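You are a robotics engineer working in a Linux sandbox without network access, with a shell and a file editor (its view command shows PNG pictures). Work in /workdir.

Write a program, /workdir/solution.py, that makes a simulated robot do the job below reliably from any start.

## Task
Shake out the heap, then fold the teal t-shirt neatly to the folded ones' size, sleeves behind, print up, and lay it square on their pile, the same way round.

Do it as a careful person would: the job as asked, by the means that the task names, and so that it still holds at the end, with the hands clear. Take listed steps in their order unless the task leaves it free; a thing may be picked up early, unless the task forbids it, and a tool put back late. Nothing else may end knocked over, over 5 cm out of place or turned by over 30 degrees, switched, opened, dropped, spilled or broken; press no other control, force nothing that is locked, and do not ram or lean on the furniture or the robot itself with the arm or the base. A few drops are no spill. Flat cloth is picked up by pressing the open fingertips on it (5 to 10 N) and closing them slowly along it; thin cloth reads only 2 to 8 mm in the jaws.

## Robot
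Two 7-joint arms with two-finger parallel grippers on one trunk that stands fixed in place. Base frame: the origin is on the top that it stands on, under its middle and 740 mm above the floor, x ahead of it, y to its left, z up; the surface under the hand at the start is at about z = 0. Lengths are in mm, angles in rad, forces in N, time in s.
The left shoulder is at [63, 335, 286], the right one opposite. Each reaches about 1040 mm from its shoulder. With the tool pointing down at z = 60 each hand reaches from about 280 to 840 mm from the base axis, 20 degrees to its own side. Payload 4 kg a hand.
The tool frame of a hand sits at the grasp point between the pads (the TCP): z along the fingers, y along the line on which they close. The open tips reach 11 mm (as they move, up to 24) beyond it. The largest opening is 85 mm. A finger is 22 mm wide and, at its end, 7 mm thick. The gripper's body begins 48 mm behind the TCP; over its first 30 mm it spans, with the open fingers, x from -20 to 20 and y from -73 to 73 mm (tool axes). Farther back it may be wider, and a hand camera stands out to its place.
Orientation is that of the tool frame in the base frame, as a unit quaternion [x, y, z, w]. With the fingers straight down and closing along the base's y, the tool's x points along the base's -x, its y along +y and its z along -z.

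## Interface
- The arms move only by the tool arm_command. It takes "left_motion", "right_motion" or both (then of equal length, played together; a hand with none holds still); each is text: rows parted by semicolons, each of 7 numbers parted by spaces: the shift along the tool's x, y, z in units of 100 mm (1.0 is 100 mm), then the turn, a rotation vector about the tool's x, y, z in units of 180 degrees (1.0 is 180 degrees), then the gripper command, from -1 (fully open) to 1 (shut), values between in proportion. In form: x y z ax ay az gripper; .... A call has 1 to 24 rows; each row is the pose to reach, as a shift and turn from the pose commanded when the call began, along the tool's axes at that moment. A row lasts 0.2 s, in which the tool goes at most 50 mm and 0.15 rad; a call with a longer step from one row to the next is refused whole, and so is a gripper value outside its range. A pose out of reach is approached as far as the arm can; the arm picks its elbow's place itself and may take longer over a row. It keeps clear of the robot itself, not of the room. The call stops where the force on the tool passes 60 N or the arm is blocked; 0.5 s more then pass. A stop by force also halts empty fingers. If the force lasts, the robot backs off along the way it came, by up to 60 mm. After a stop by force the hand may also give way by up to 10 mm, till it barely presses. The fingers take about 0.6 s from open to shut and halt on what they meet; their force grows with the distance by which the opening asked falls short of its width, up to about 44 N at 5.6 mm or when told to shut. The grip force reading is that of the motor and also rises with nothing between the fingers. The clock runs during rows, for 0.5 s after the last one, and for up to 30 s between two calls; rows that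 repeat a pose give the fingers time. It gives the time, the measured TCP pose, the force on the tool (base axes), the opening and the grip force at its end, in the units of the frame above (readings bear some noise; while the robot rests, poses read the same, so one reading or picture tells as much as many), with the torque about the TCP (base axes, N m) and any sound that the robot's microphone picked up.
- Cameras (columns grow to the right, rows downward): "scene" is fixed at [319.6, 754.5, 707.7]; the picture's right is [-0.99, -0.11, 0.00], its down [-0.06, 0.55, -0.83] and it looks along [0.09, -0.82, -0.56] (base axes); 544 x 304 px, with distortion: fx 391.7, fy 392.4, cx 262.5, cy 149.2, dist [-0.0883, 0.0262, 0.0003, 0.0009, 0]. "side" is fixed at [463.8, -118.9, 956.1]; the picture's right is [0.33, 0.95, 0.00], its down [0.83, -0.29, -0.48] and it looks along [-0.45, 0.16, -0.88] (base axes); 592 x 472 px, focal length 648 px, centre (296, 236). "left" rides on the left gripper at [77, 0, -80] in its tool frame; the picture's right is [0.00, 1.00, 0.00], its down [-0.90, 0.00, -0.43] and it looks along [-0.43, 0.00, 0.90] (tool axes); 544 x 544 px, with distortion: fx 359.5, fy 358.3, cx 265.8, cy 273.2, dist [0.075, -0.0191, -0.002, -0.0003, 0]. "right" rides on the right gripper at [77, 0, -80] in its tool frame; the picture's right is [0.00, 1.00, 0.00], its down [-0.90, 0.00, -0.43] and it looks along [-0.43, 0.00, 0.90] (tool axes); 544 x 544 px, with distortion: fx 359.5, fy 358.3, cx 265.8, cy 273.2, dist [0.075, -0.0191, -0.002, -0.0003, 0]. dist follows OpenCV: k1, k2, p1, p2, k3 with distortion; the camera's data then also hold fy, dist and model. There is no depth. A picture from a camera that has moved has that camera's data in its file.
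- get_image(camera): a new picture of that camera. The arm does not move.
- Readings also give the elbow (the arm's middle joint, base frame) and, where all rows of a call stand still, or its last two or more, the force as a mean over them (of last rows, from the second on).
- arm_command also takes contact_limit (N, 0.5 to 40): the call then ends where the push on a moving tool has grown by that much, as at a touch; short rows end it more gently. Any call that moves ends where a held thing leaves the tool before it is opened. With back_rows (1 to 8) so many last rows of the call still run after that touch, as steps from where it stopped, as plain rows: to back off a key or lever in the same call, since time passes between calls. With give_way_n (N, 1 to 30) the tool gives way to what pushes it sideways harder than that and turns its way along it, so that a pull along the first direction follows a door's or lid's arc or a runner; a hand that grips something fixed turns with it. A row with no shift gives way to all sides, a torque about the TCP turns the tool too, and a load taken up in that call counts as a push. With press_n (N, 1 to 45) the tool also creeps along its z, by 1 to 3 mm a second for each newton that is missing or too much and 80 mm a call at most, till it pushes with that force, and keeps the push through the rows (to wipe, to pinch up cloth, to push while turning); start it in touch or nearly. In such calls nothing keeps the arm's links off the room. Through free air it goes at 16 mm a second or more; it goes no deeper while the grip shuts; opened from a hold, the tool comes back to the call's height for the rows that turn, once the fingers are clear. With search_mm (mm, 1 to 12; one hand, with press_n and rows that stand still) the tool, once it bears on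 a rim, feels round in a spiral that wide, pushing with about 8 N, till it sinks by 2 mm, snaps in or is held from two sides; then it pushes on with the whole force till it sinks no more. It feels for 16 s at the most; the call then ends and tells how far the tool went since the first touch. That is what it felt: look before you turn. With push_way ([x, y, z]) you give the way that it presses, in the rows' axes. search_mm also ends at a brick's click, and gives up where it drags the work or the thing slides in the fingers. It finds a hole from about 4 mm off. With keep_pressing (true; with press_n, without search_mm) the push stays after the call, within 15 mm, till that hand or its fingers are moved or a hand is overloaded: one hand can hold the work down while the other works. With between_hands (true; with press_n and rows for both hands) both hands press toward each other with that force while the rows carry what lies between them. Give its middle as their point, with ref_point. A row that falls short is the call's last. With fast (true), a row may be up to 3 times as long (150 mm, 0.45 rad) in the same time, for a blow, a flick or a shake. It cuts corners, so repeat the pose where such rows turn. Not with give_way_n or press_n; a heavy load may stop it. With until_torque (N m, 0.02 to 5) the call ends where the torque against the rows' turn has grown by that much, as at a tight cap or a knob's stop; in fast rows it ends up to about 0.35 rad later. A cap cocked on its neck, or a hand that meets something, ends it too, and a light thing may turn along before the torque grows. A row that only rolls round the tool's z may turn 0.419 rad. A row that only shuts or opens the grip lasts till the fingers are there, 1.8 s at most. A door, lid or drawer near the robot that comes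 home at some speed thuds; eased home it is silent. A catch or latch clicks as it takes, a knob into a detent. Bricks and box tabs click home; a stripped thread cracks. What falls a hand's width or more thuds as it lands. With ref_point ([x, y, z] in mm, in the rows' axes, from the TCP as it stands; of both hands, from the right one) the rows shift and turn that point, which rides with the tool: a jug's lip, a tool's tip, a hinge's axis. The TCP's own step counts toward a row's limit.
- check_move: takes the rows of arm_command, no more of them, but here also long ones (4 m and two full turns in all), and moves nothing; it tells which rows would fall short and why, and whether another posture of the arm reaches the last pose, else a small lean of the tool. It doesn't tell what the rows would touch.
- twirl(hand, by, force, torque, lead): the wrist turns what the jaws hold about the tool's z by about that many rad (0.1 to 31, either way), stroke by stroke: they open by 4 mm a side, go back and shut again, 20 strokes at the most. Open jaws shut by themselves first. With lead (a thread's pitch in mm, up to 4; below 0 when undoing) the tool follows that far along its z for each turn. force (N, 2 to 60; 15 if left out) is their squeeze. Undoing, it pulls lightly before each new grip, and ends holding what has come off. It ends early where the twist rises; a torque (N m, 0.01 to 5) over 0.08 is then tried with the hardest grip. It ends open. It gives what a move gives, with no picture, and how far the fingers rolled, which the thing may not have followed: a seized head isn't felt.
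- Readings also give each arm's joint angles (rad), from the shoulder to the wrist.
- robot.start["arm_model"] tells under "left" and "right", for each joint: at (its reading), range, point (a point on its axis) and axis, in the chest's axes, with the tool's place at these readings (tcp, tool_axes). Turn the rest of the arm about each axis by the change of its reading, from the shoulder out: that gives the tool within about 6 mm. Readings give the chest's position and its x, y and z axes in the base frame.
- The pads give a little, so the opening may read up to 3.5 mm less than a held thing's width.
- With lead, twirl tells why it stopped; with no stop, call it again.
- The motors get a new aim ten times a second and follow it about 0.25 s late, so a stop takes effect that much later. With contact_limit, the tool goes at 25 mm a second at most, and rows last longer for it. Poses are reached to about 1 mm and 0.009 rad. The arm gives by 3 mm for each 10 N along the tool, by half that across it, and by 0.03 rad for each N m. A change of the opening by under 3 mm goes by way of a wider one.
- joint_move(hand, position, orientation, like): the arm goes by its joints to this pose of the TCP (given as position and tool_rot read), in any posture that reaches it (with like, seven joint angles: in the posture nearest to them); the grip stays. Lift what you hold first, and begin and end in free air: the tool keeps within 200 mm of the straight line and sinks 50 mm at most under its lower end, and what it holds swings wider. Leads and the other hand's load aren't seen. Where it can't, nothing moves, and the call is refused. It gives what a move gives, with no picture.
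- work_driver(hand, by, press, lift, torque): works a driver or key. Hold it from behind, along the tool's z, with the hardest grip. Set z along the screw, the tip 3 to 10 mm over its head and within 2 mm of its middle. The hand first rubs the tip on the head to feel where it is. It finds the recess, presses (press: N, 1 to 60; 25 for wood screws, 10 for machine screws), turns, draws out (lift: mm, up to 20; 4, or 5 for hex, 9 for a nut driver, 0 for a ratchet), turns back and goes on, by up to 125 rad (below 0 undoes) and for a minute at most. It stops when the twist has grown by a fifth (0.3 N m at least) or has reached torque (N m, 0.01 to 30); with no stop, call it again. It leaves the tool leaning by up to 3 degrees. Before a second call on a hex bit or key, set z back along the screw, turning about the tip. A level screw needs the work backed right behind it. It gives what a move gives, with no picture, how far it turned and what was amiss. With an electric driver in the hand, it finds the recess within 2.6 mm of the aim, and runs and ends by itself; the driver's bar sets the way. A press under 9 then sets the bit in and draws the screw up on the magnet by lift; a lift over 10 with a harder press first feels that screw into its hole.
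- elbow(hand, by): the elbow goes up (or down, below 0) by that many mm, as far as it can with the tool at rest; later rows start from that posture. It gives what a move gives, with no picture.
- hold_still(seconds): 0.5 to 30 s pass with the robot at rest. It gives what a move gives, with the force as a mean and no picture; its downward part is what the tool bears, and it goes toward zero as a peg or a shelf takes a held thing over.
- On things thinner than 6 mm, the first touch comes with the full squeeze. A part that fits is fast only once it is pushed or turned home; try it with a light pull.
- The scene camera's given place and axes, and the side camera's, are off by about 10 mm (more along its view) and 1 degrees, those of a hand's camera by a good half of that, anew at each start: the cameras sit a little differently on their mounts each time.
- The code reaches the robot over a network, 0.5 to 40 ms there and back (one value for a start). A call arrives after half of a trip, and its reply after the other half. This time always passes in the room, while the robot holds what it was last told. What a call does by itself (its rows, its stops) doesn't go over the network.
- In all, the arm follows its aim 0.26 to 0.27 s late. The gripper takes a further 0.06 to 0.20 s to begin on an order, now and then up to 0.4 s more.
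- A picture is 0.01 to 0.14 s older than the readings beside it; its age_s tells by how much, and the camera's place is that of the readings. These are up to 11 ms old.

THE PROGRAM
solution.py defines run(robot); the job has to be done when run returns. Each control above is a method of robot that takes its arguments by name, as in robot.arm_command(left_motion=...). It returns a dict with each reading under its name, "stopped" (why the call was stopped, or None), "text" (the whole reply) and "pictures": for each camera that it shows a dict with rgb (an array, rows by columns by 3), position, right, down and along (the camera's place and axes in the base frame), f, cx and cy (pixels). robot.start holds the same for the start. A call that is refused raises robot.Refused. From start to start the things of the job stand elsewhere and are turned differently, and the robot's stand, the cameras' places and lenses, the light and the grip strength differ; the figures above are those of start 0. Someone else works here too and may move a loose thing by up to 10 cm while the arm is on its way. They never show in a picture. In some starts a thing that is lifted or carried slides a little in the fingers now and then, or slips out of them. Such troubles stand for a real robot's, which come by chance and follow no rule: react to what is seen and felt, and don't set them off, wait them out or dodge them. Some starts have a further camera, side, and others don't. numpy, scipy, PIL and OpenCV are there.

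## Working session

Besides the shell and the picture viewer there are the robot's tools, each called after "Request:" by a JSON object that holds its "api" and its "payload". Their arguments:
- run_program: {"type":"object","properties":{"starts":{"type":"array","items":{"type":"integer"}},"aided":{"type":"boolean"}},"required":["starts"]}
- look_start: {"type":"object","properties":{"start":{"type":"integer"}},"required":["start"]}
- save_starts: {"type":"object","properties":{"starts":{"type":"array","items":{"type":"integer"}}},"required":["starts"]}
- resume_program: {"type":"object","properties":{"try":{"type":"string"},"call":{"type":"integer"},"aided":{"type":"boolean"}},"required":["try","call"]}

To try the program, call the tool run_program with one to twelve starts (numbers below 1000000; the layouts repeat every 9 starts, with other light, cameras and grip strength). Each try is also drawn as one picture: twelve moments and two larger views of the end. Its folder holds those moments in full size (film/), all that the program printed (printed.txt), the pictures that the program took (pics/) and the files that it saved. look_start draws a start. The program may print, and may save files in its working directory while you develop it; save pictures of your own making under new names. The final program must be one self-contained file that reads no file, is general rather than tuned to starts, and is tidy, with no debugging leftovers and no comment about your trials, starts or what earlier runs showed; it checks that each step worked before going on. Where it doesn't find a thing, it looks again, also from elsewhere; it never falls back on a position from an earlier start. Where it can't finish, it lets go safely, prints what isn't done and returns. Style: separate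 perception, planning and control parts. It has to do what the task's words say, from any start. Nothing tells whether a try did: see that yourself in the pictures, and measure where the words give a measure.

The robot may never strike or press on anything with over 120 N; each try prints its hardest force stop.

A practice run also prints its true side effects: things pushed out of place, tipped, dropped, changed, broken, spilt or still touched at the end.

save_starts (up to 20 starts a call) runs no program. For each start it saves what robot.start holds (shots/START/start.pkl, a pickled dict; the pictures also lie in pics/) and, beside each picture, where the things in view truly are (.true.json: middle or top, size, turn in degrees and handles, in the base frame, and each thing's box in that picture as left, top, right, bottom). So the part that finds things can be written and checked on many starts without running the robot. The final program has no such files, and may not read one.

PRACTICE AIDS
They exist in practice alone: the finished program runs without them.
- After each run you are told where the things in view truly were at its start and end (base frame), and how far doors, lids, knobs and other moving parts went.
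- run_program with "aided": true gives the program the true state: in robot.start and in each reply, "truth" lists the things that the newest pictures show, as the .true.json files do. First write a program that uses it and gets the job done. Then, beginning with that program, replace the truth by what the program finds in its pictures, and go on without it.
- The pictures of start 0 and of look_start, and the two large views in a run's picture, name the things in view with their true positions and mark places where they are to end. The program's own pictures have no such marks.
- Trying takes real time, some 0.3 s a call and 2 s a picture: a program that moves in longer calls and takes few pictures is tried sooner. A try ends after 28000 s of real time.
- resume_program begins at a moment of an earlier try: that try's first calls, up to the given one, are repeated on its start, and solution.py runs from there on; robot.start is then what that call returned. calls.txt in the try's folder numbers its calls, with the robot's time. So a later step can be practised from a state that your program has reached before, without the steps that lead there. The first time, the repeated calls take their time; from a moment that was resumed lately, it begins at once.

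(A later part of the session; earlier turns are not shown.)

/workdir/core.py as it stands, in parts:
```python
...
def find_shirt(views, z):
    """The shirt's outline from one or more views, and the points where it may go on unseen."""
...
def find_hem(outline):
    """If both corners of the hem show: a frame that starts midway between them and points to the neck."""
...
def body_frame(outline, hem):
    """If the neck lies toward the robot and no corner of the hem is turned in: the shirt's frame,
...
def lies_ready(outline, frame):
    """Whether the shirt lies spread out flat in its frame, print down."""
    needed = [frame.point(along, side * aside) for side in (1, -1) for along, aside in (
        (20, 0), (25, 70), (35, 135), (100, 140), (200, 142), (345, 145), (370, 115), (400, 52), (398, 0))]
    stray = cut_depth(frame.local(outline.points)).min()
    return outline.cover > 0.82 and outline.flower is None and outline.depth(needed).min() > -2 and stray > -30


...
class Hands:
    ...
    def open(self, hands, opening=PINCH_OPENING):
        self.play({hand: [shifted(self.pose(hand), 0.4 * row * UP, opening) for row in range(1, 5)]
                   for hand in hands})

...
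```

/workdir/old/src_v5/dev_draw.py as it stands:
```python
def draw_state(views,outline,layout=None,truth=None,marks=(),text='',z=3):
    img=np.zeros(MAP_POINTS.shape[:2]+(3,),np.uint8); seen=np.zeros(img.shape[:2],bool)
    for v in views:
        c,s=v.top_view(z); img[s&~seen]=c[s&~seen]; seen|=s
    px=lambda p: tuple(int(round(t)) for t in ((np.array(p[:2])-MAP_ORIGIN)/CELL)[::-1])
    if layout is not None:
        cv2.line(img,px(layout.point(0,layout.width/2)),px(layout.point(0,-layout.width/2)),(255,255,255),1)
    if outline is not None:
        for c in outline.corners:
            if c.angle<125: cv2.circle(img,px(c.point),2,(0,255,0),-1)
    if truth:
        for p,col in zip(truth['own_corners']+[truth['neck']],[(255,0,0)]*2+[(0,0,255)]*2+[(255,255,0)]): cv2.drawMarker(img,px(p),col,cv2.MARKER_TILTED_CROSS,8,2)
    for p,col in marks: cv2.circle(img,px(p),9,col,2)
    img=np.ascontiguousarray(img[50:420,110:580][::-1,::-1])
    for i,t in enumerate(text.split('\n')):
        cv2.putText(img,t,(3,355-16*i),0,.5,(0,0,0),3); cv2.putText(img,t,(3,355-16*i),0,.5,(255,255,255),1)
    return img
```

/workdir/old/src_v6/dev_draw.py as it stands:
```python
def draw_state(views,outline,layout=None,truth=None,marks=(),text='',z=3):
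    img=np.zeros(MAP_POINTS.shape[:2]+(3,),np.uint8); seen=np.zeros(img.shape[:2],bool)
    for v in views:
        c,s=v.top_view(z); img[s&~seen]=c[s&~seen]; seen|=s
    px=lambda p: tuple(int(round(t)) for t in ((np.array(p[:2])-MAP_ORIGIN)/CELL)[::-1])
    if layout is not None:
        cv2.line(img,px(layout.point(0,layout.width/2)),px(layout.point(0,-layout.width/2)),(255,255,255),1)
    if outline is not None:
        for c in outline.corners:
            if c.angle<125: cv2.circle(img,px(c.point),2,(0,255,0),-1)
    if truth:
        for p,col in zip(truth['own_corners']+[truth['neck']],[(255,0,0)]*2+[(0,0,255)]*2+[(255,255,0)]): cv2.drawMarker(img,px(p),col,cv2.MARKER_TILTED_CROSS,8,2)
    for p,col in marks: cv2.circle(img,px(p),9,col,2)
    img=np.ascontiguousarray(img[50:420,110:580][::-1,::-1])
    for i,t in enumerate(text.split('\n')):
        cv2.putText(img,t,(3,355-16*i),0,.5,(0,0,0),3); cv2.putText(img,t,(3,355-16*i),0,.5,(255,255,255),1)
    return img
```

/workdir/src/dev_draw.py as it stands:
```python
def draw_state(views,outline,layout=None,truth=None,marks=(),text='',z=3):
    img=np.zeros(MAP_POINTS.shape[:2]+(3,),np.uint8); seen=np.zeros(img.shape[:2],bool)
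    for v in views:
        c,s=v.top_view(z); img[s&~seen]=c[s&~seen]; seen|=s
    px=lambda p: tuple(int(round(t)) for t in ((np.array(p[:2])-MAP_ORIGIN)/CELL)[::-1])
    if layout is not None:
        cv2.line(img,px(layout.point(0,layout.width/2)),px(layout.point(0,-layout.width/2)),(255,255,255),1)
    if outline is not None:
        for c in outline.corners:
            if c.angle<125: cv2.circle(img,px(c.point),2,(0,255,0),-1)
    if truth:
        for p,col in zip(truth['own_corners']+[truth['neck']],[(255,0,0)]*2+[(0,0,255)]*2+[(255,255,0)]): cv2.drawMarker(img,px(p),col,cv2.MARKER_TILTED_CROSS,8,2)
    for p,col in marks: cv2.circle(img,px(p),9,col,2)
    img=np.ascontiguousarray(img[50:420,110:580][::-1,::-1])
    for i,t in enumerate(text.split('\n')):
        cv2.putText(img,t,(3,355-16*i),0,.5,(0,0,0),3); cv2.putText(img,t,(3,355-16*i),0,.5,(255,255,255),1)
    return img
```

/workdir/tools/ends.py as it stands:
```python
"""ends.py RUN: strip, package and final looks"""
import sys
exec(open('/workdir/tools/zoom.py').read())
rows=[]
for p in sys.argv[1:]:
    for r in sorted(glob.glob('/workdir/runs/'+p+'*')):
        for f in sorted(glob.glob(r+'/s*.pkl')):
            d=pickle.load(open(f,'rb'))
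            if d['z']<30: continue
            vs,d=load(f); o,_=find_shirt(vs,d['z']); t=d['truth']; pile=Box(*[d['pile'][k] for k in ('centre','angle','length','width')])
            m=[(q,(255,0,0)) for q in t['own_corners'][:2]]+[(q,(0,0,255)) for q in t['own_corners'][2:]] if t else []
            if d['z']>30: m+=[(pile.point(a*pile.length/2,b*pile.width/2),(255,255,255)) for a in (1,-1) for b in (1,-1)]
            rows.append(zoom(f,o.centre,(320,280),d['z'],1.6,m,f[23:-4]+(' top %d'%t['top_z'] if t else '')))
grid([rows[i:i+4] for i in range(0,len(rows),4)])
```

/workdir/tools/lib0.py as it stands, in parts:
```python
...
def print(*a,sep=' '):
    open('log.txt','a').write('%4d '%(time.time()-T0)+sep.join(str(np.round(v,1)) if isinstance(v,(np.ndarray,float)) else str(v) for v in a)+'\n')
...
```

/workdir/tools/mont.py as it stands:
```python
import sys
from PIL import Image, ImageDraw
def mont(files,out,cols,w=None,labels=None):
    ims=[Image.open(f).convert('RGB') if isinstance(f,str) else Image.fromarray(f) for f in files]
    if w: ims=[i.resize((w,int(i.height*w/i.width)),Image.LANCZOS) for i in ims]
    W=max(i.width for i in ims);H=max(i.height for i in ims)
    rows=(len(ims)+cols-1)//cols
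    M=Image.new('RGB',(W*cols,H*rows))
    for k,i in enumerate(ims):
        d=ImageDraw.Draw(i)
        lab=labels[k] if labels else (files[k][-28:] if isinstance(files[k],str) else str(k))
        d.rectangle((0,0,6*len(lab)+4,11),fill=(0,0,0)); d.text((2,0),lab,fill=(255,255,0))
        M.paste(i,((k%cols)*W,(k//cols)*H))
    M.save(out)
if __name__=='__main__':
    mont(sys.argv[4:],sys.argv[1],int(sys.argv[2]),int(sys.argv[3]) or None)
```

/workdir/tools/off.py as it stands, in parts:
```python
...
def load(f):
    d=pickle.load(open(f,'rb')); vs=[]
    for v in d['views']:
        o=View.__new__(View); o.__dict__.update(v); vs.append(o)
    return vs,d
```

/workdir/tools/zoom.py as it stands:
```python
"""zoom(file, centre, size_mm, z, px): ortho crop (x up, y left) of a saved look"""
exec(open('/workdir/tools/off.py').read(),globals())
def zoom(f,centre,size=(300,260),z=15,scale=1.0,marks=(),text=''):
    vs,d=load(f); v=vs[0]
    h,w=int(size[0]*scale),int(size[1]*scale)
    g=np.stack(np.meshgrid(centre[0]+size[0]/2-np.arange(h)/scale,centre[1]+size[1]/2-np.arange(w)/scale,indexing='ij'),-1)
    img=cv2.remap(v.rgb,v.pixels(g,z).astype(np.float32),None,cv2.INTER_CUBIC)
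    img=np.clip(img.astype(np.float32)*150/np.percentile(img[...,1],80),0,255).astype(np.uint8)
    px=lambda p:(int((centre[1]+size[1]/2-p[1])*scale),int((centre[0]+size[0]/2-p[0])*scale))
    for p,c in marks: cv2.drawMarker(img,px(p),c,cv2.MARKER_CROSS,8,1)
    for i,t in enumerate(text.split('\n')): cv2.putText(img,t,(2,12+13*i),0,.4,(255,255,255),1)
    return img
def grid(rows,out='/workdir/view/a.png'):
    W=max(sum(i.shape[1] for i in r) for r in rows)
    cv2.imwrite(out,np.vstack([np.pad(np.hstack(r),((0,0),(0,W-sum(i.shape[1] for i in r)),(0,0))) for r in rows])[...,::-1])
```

View /workdir/view/a.png

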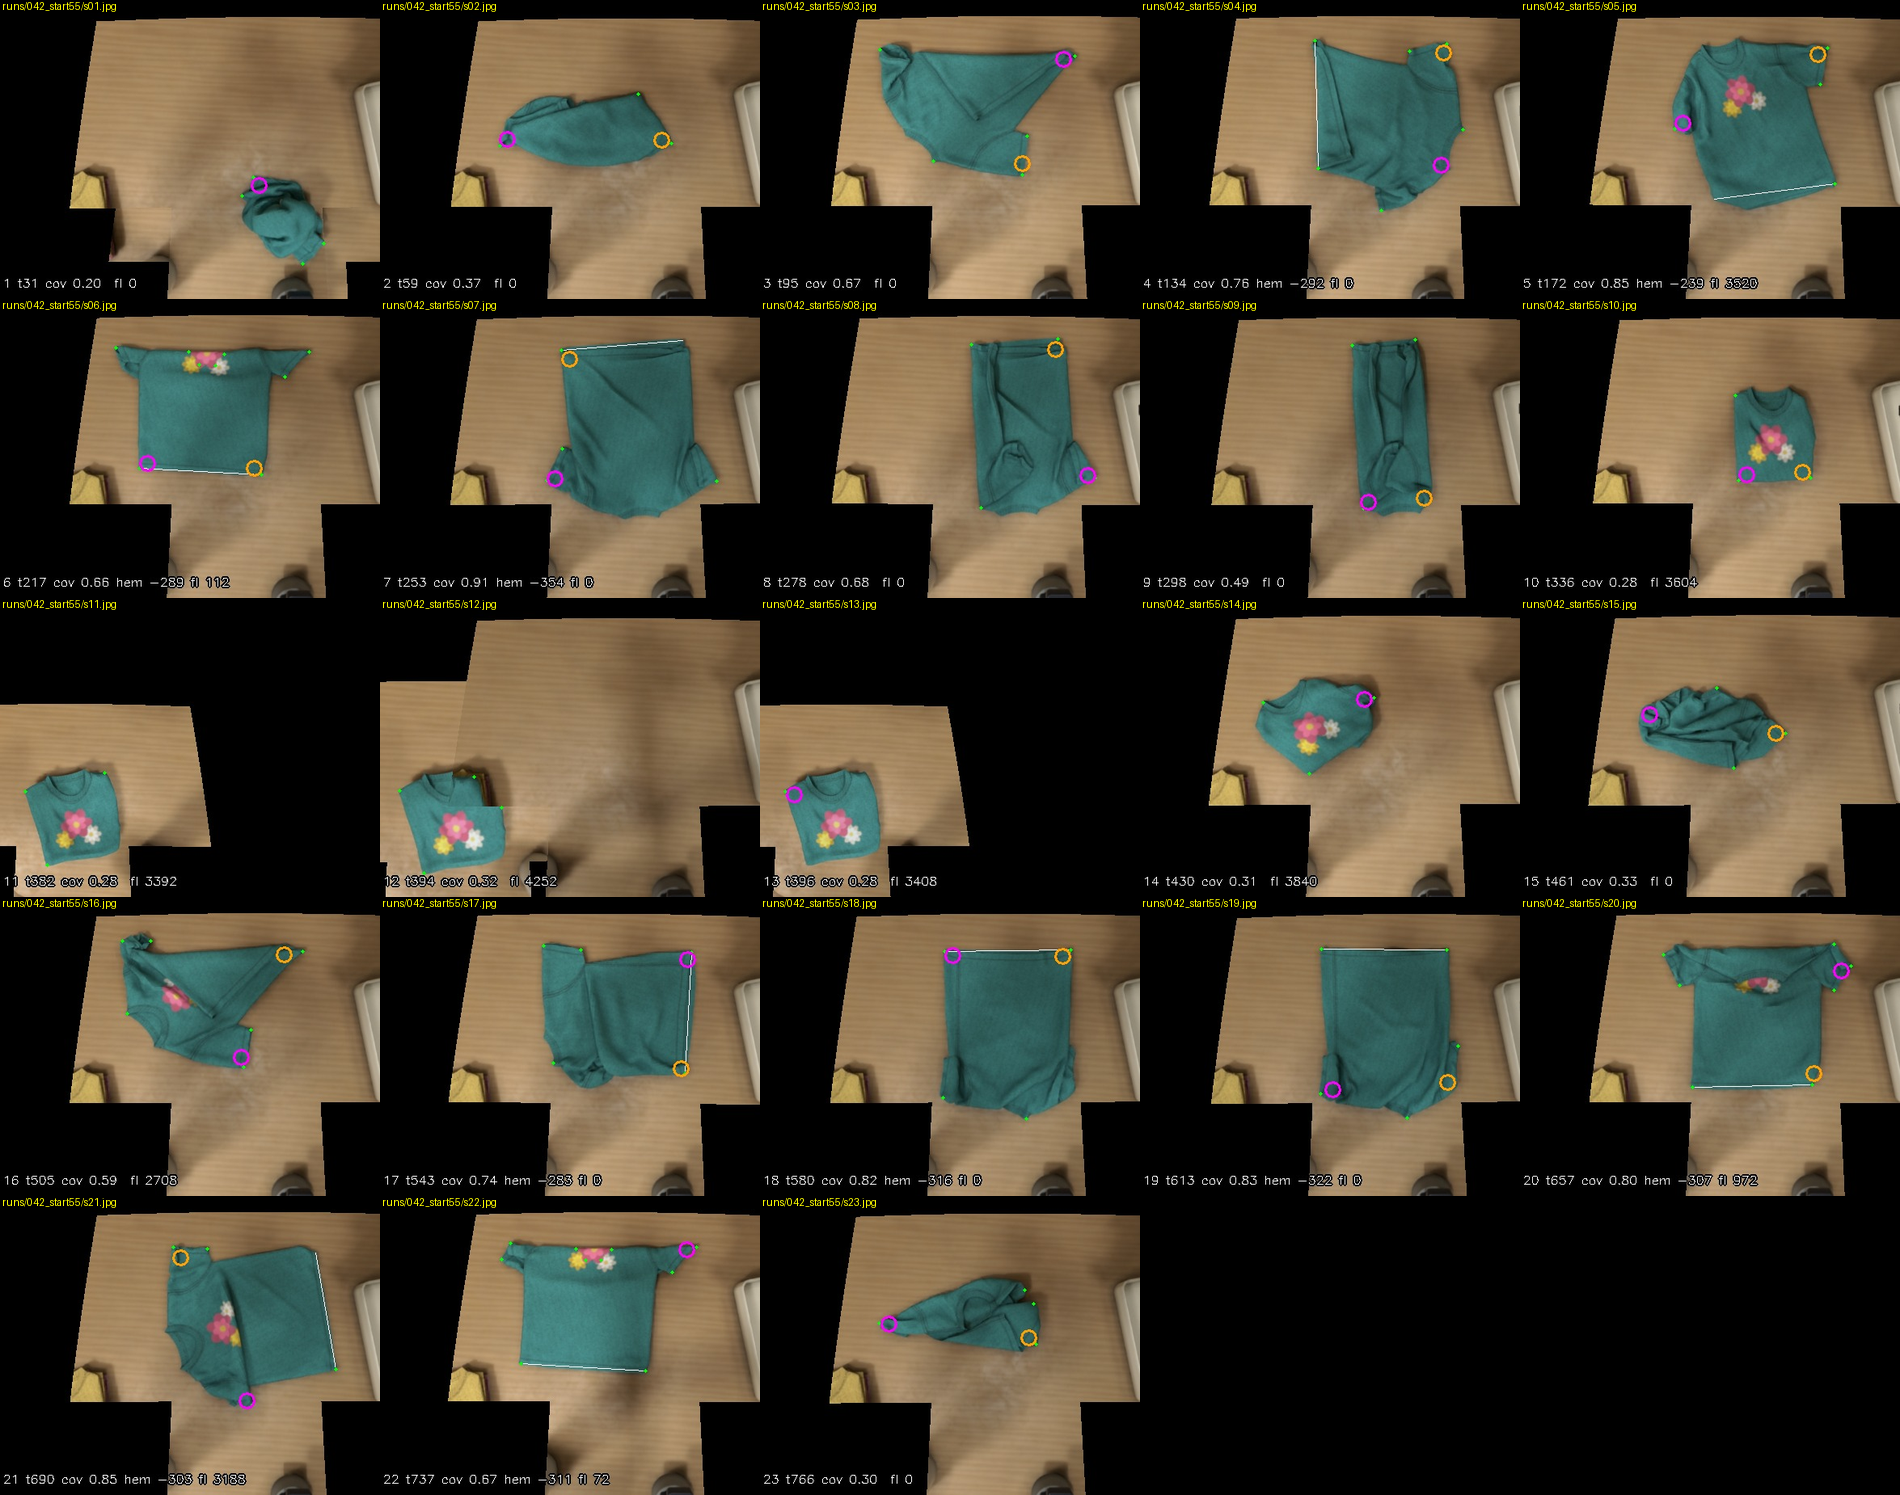

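```bash
cd /workdir && python3 tools/mont.py view/a.png 5 380 runs/042_start58/s{01..17}.jpg; cat tools/off.py; cat > /tmp/flat.py <<'EOF'
exec(open('/workdir/tools/zoom.py').read())
import re
rows=[]
for r in sorted(glob.glob('/workdir/runs/034_*')+glob.glob('/workdir/runs/042_*')):
    for f in sorted(glob.glob(r+'/s*.pkl')):
        d=pickle.load(open(f,'rb'))
        if d['z']!=3: continue
        vs,d=load(f); o,_=find_shirt(vs,3)
        if o is None: continue
        hem=find_hem(o); fr=body_frame(o,hem)
        if fr is None or o.flower is not None: continue
        ok=lies_ready(o,fr)
        t='%s %s\ncov %.2f w %.0f'%(f[14:-4].replace('_start','_'),'OK' if ok else '',o.cover,fr.width)
        rows.append((ok,zoom(f,(410,110),(540,540),3,0.55,[],t)))
print(len(rows))
a=[i for k,i in rows if k]; b=[i for k,i in rows if not k]
grid([a[i:i+6] for i in range(0,len(a),6)],'/workdir/view/b.png')
grid([b[i:i+6] for i in range(0,len(b),6)],'/workdir/view/c.png')
EOF
python3 /tmp/flat.py
```

```text
"""offline helpers"""
import pickle,glob,re
exec(open('/workdir/core.py').read(),globals()); exec(open('/workdir/src/dev_draw.py').read(),globals())
np.set_printoptions(suppress=True,linewidth=200,precision=1)
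def load(f):
    d=pickle.load(open(f,'rb')); vs=[]
    for v in d['views']:
        o=View.__new__(View); o.__dict__.update(v); vs.append(o)
    return vs,d
36
```

View /workdir/view/a.png

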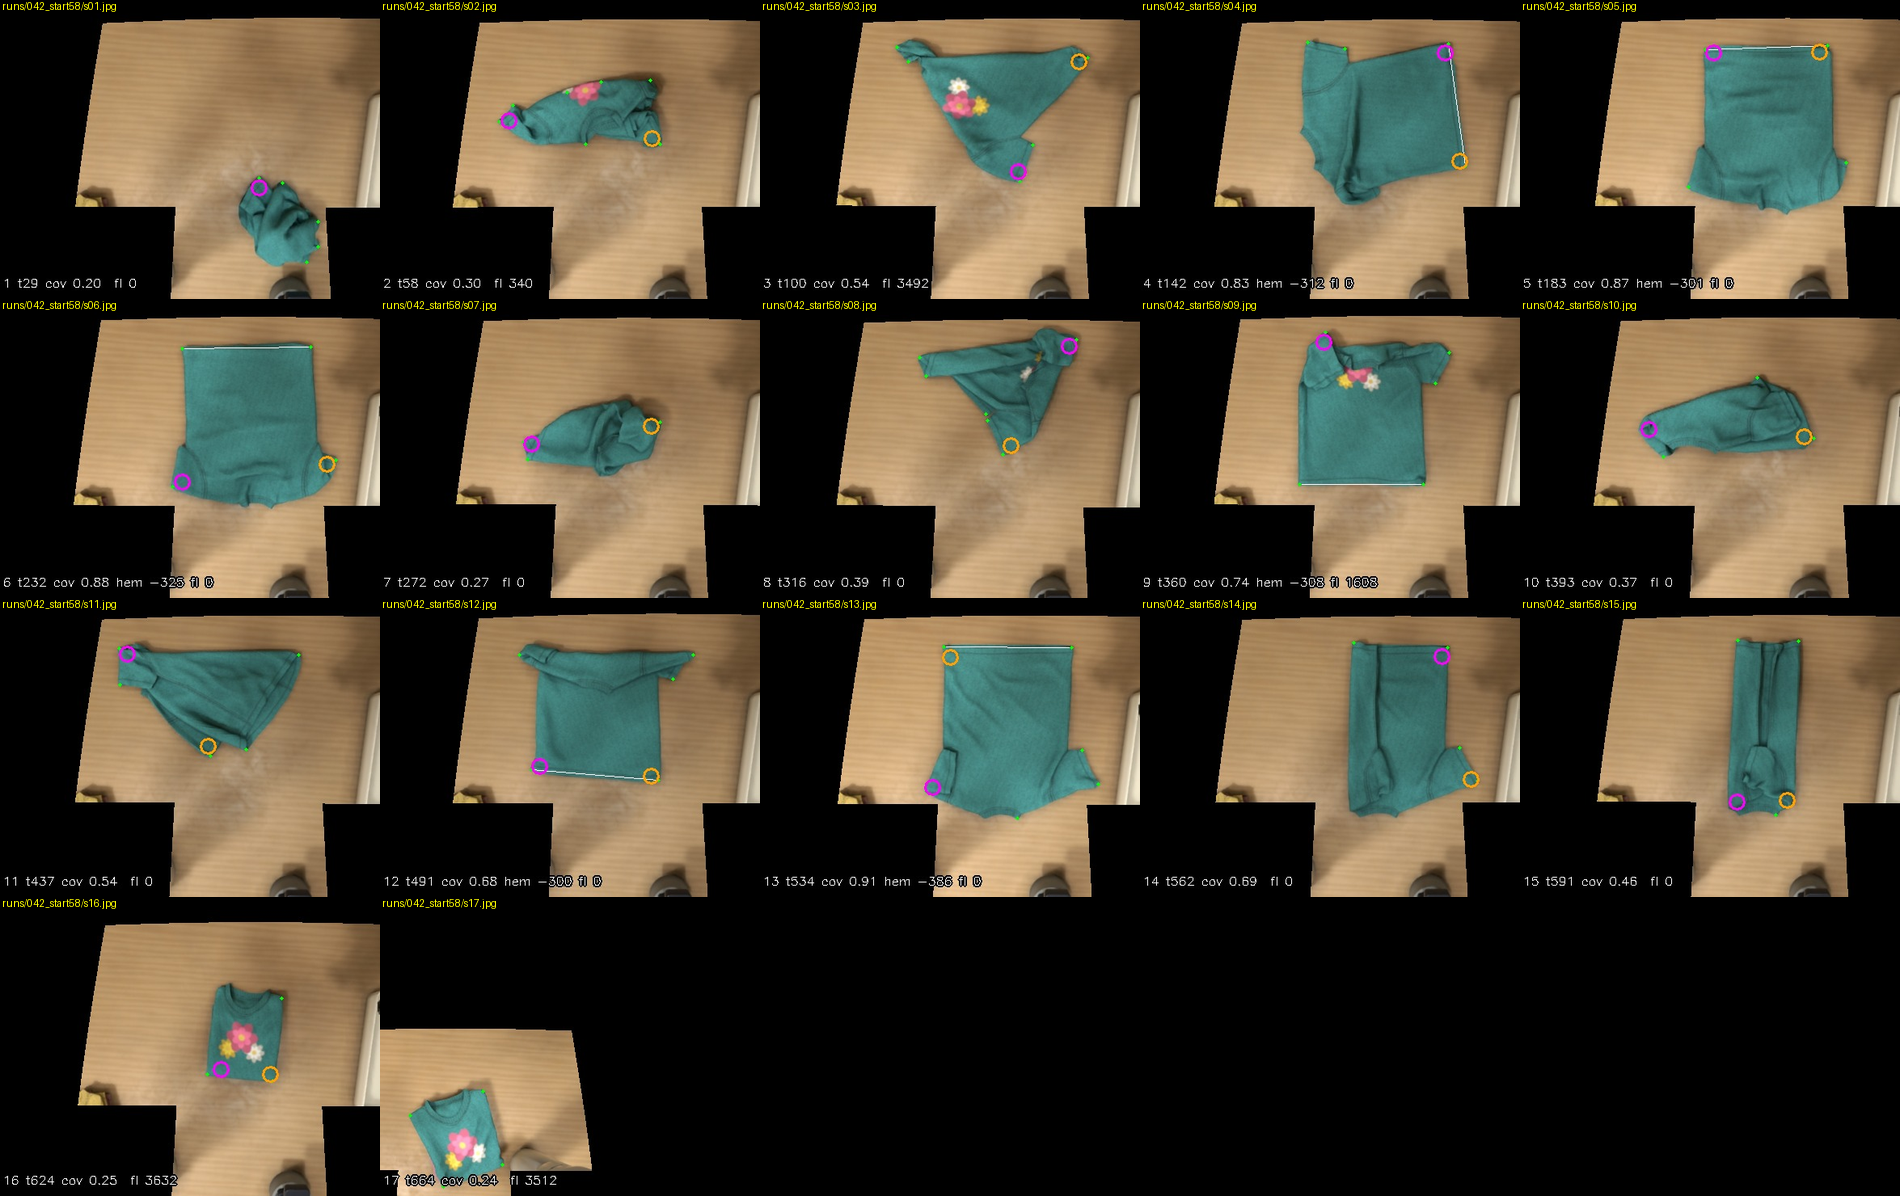

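View /workdir/view/b.png

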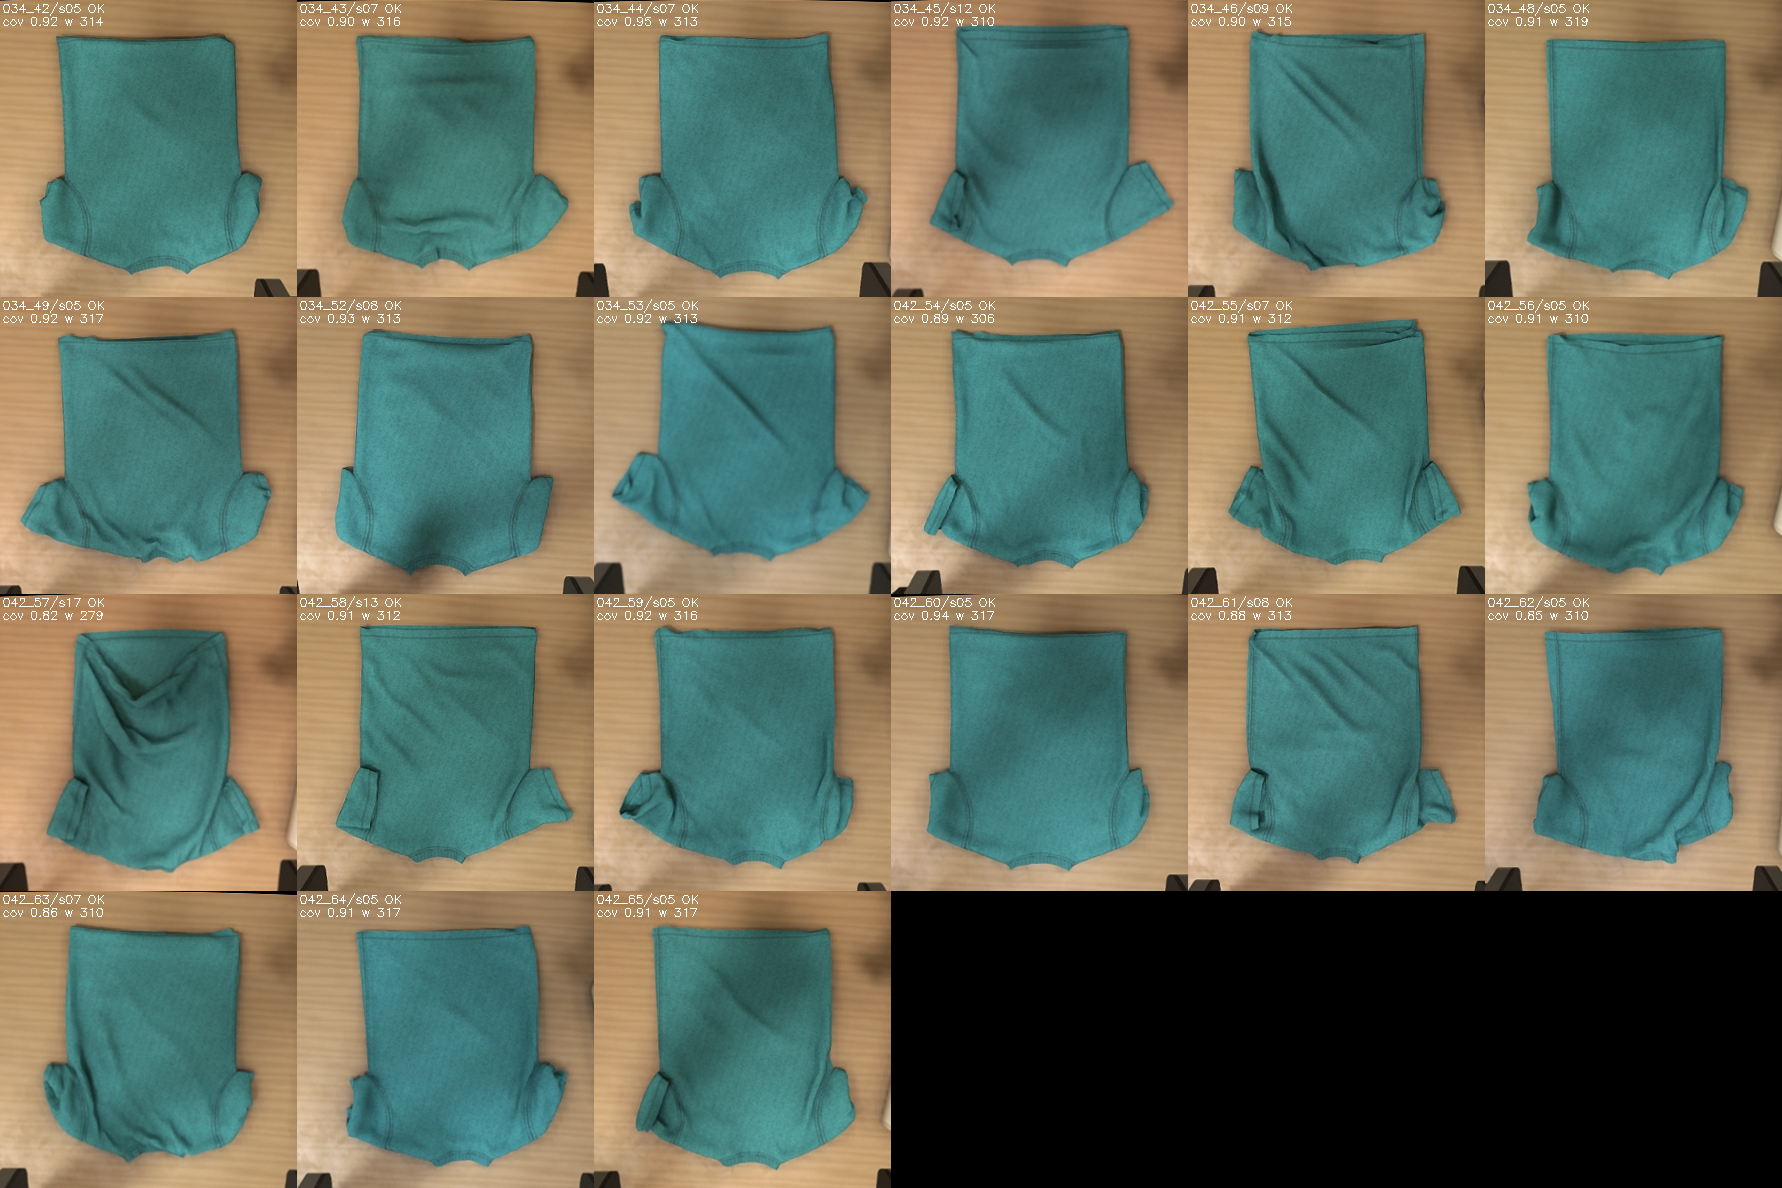

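View /workdir/view/c.png

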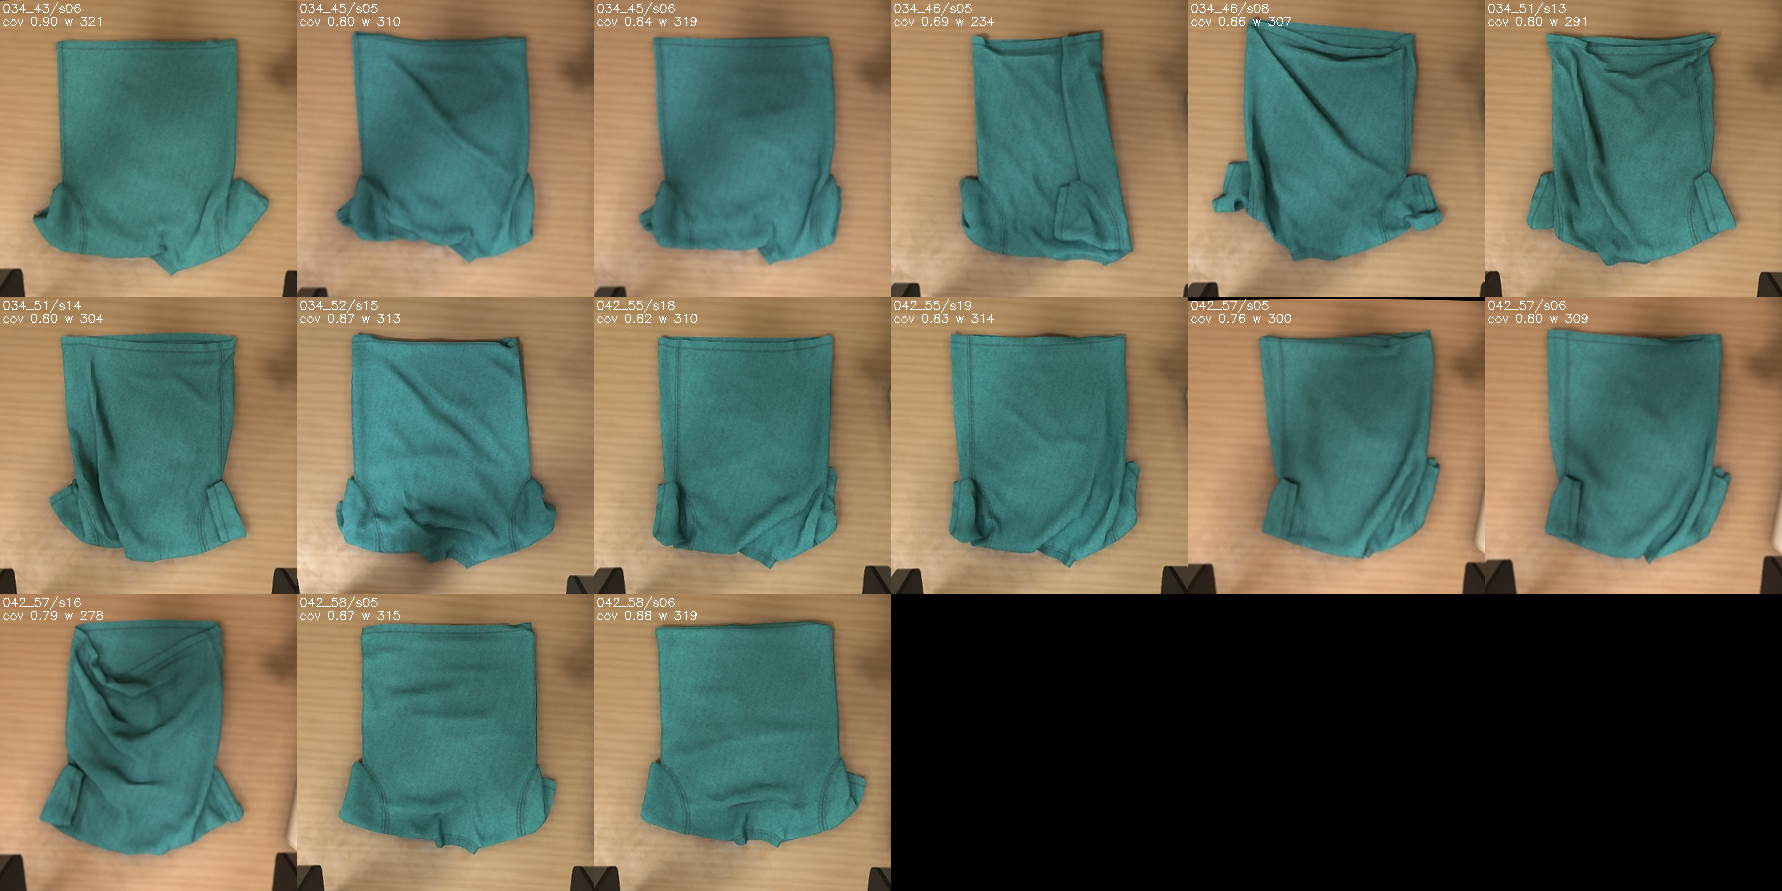

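```bash
cd /workdir && grep -h END runs/034_*/log.txt | cut -c1-700; ls runs/042_start54; cat runs/042_start54/printed.txt | head; python3 tools/ends.py 042; ls shots | head -3; python3 -c "
import json,glob
f=sorted(glob.glob('/workdir/shots/*/pics/*scene.true.json'))[0]; print(open(f).read()[:2500])"
```

```text
1733 END 303.5 {'name': 'teal t-shirt', 'centre': [149.0, 528.0, 56.0], 'corners': [[37.0, 589.0, 52.0], [78.0, 422.0, 50.0], [280.0, 476.0, 49.0], [226.0, 646.0, 47.0]], 'top_z': 76.0, 'own_corners': [[215.0, 581.0, 52.0], [227.0, 501.0, 51.0], [180.0, 475.0, 50.0], [144.0, 590.0, 51.0]], 'lies_open': 0.28, 'neck': [254.0, 572.0, 43.0]}
2523 END 411.5 {'name': 'teal t-shirt', 'centre': [151.0, 529.0, 55.0], 'corners': [[36.0, 591.0, 58.0], [78.0, 423.0, 45.0], [268.0, 448.0, 63.0], [244.0, 632.0, 52.0]], 'top_z': 80.0, 'own_corners': [[232.0, 556.0, 49.0], [248.0, 511.0, 52.0], [184.0, 493.0, 57.0], [117.0, 592.0, 51.0]], 'lies_open': 0.27, 'neck': [261.0, 551.0, 43.0]}
2332 END 397.6 {'name': 'teal t-shirt', 'centre': [147.0, 541.0, 56.0], 'corners': [[31.0, 607.0, 60.0], [74.0, 438.0, 64.0], [268.0, 471.0, 72.0], [211.0, 661.0, 62.0]], 'top_z': 78.0, 'own_corners': [[235.0, 591.0, 53.0], [232.0, 520.0, 55.0], [187.0, 463.0, 55.0], [109.0, 604.0, 51.0]], 'lies_open': 0.28, 'neck': [253.0, 568.0, 45.0]}
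3303 END 565.3 {'name': 'teal t-shirt', 'centre': [168.0, 521.0, 54.0], 'corners': [[49.0, 571.0, 53.0], [98.0, 417.0, 52.0], [292.0, 459.0, 58.0], [234.0, 633.0, 53.0]], 'top_z': 77.0, 'own_corners': [[246.0, 544.0, 53.0], [267.0, 522.0, 49.0], [196.0, 572.0, 52.0], [215.0, 521.0, 66.0]], 'lies_open': 0.27, 'neck': [270.0, 560.0, 48.0]}
3530 END 570.4 {'name': 'teal t-shirt', 'centre': [536.0, 201.0, 9.0], 'corners': [[351.0, 110.0, 11.0], [624.0, -29.0, 8.0], [640.0, 393.0, 12.0], [534.0, 370.0, 2.0]], 'top_z': 37.0, 'own_corners': [[492.0, -2.0, 2.0], [465.0, 36.0, 10.0], [532.0, 264.0, 15.0], [393.0, 210.0, 4.0]], 'lies_open': 0.6, 'neck': [604.0, 359.0, 2.0]}
3126 END 562.5 {'name': 'teal t-shirt', 'centre': [447.0, 95.0, 6.0], 'corners': [[286.0, 251.0, 23.0], [357.0, -134.0, 6.0], [682.0, -10.0, 3.0], [660.0, 258.0, 9.0]], 'top_z': 33.0, 'own_corners': [[660.0, 258.0, 9.0], [659.0, 9.0, 6.0], [365.0, -137.0, 19.0], [342.0, 262.0, 1.0]], 'lies_open': 0.9, 'neck': [253.0, 74.0, 2.0]}
1873 END 317.1 {'name': 'teal t-shirt', 'centre': [122.0, 534.0, 55.0], 'corners': [[-6.0, 576.0, 59.0], [70.0, 419.0, 61.0], [247.0, 485.0, 50.0], [164.0, 663.0, 33.0]], 'top_z': 79.0, 'own_corners': [[199.0, 567.0, 56.0], [217.0, 520.0, 58.0], [132.0, 507.0, 60.0], [107.0, 576.0, 51.0]], 'lies_open': 0.28, 'neck': [220.0, 581.0, 47.0]}
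1922 END 306.7 {'name': 'teal t-shirt', 'centre': [150.0, 516.0, 55.0], 'corners': [[25.0, 571.0, 55.0], [82.0, 413.0, 64.0], [281.0, 459.0, 52.0], [218.0, 639.0, 59.0]], 'top_z': 79.0, 'own_corners': [[203.0, 570.0, 57.0], [229.0, 505.0, 58.0], [199.0, 437.0, 51.0], [197.0, 496.0, 62.0]], 'lies_open': 0.29, 'neck': [263.0, 551.0, 29.0]}
1112 END 293.9 {'name': 'teal t-shirt', 'centre': [464.0, 73.0, 8.0], 'corners': [[302.0, 198.0, 19.0], [334.0, -63.0, 7.0], [692.0, -78.0, 3.0], [674.0, 242.0, 8.0]], 'top_z': 49.0, 'own_corners': [[672.0, 209.0, 5.0], [690.0, -44.0, 2.0], [385.0, -15.0, 1.0], [308.0, 162.0, 27.0]], 'lies_open': 0.79, 'neck': [290.0, 58.0, 12.0]}
3204 END 592.5 {'name': 'teal t-shirt', 'centre': [386.0, 108.0, 8.0], 'corners': [[249.0, 243.0, 1.0], [249.0, -66.0, 13.0], [606.0, -45.0, 10.0], [609.0, 271.0, 4.0]], 'top_z': 40.0, 'own_corners': [[610.0, 248.0, 2.0], [598.0, -16.0, 5.0], [241.0, -31.0, 14.0], [302.0, 286.0, 1.0]], 'lies_open': 0.8, 'neck': [211.0, 138.0, 3.0]}
3164 END 573.2 {'name': 'teal t-shirt', 'centre': [386.0, 119.0, 7.0], 'corners': [[263.0, -79.0, 11.0], [606.0, -15.0, 8.0], [610.0, 276.0, 11.0], [240.0, 288.0, 17.0]], 'top_z': 33.0, 'own_corners': [[608.0, 277.0, 2.0], [606.0, -15.0, 8.0], [289.0, -62.0, 1.0], [294.0, 301.0, 1.0]], 'lies_open': 0.86, 'neck': [208.0, 111.0, 11.0]}
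1899 END 300.2 {'name': 'teal t-shirt', 'centre': [147.0, 538.0, 55.0], 'corners': [[33.0, 606.0, 63.0], [70.0, 436.0, 62.0], [264.0, 455.0, 53.0], [231.0, 654.0, 54.0]], 'top_z': 76.0, 'own_corners': [[233.0, 580.0, 53.0], [237.0, 511.0, 50.0], [179.0, 482.0, 58.0], [125.0, 610.0, 51.0]], 'lies_open': 0.28, 'neck': [259.0, 562.0, 43.0]}
calls.txt
film
film.png
log.txt
pics
plays.pkl
printed.txt
s01.jpg
s01.pkl
s02.jpg
s02.pkl
s03.jpg
s03.pkl
s04.jpg
s04.pkl
s05.jpg
s05.pkl
s06.jpg
s06.pkl
s07.jpg
s07.pkl
s08.jpg
s08.pkl
s09.jpg
s09.pkl
solution.py
0
1
2
{"time_s": 0.0, "things": [{"name": "teal t-shirt", "centre": [204.0, 22.0, 32.0], "corners": [[87.0, -26.0, 8.0], [160.0, -76.0, 2.0], [304.0, 93.0, 4.0], [255.0, 123.0, 4.0]], "top_z": 111.0, "own_corners": [[200.0, 101.0, 1.0], [209.0, 29.0, 1.0], [106.0, -27.0, 1.0], [281.0, 77.0, 1.0]], "lies_open": 0.2, "neck": [182.0, -62.0, 5.0], "box": [302, 184, 388, 257]}, {"name": "shirt basket", "centre": [361.0, -305.0, 25.0], "size": [300.0, 230.0, 50.0], "yaw": 178.0, "tilt": 0, "foot_top_z": [0.0, 50.0], "box": [234, 119, 335, 176]}]}
```

View /workdir/view/a.png

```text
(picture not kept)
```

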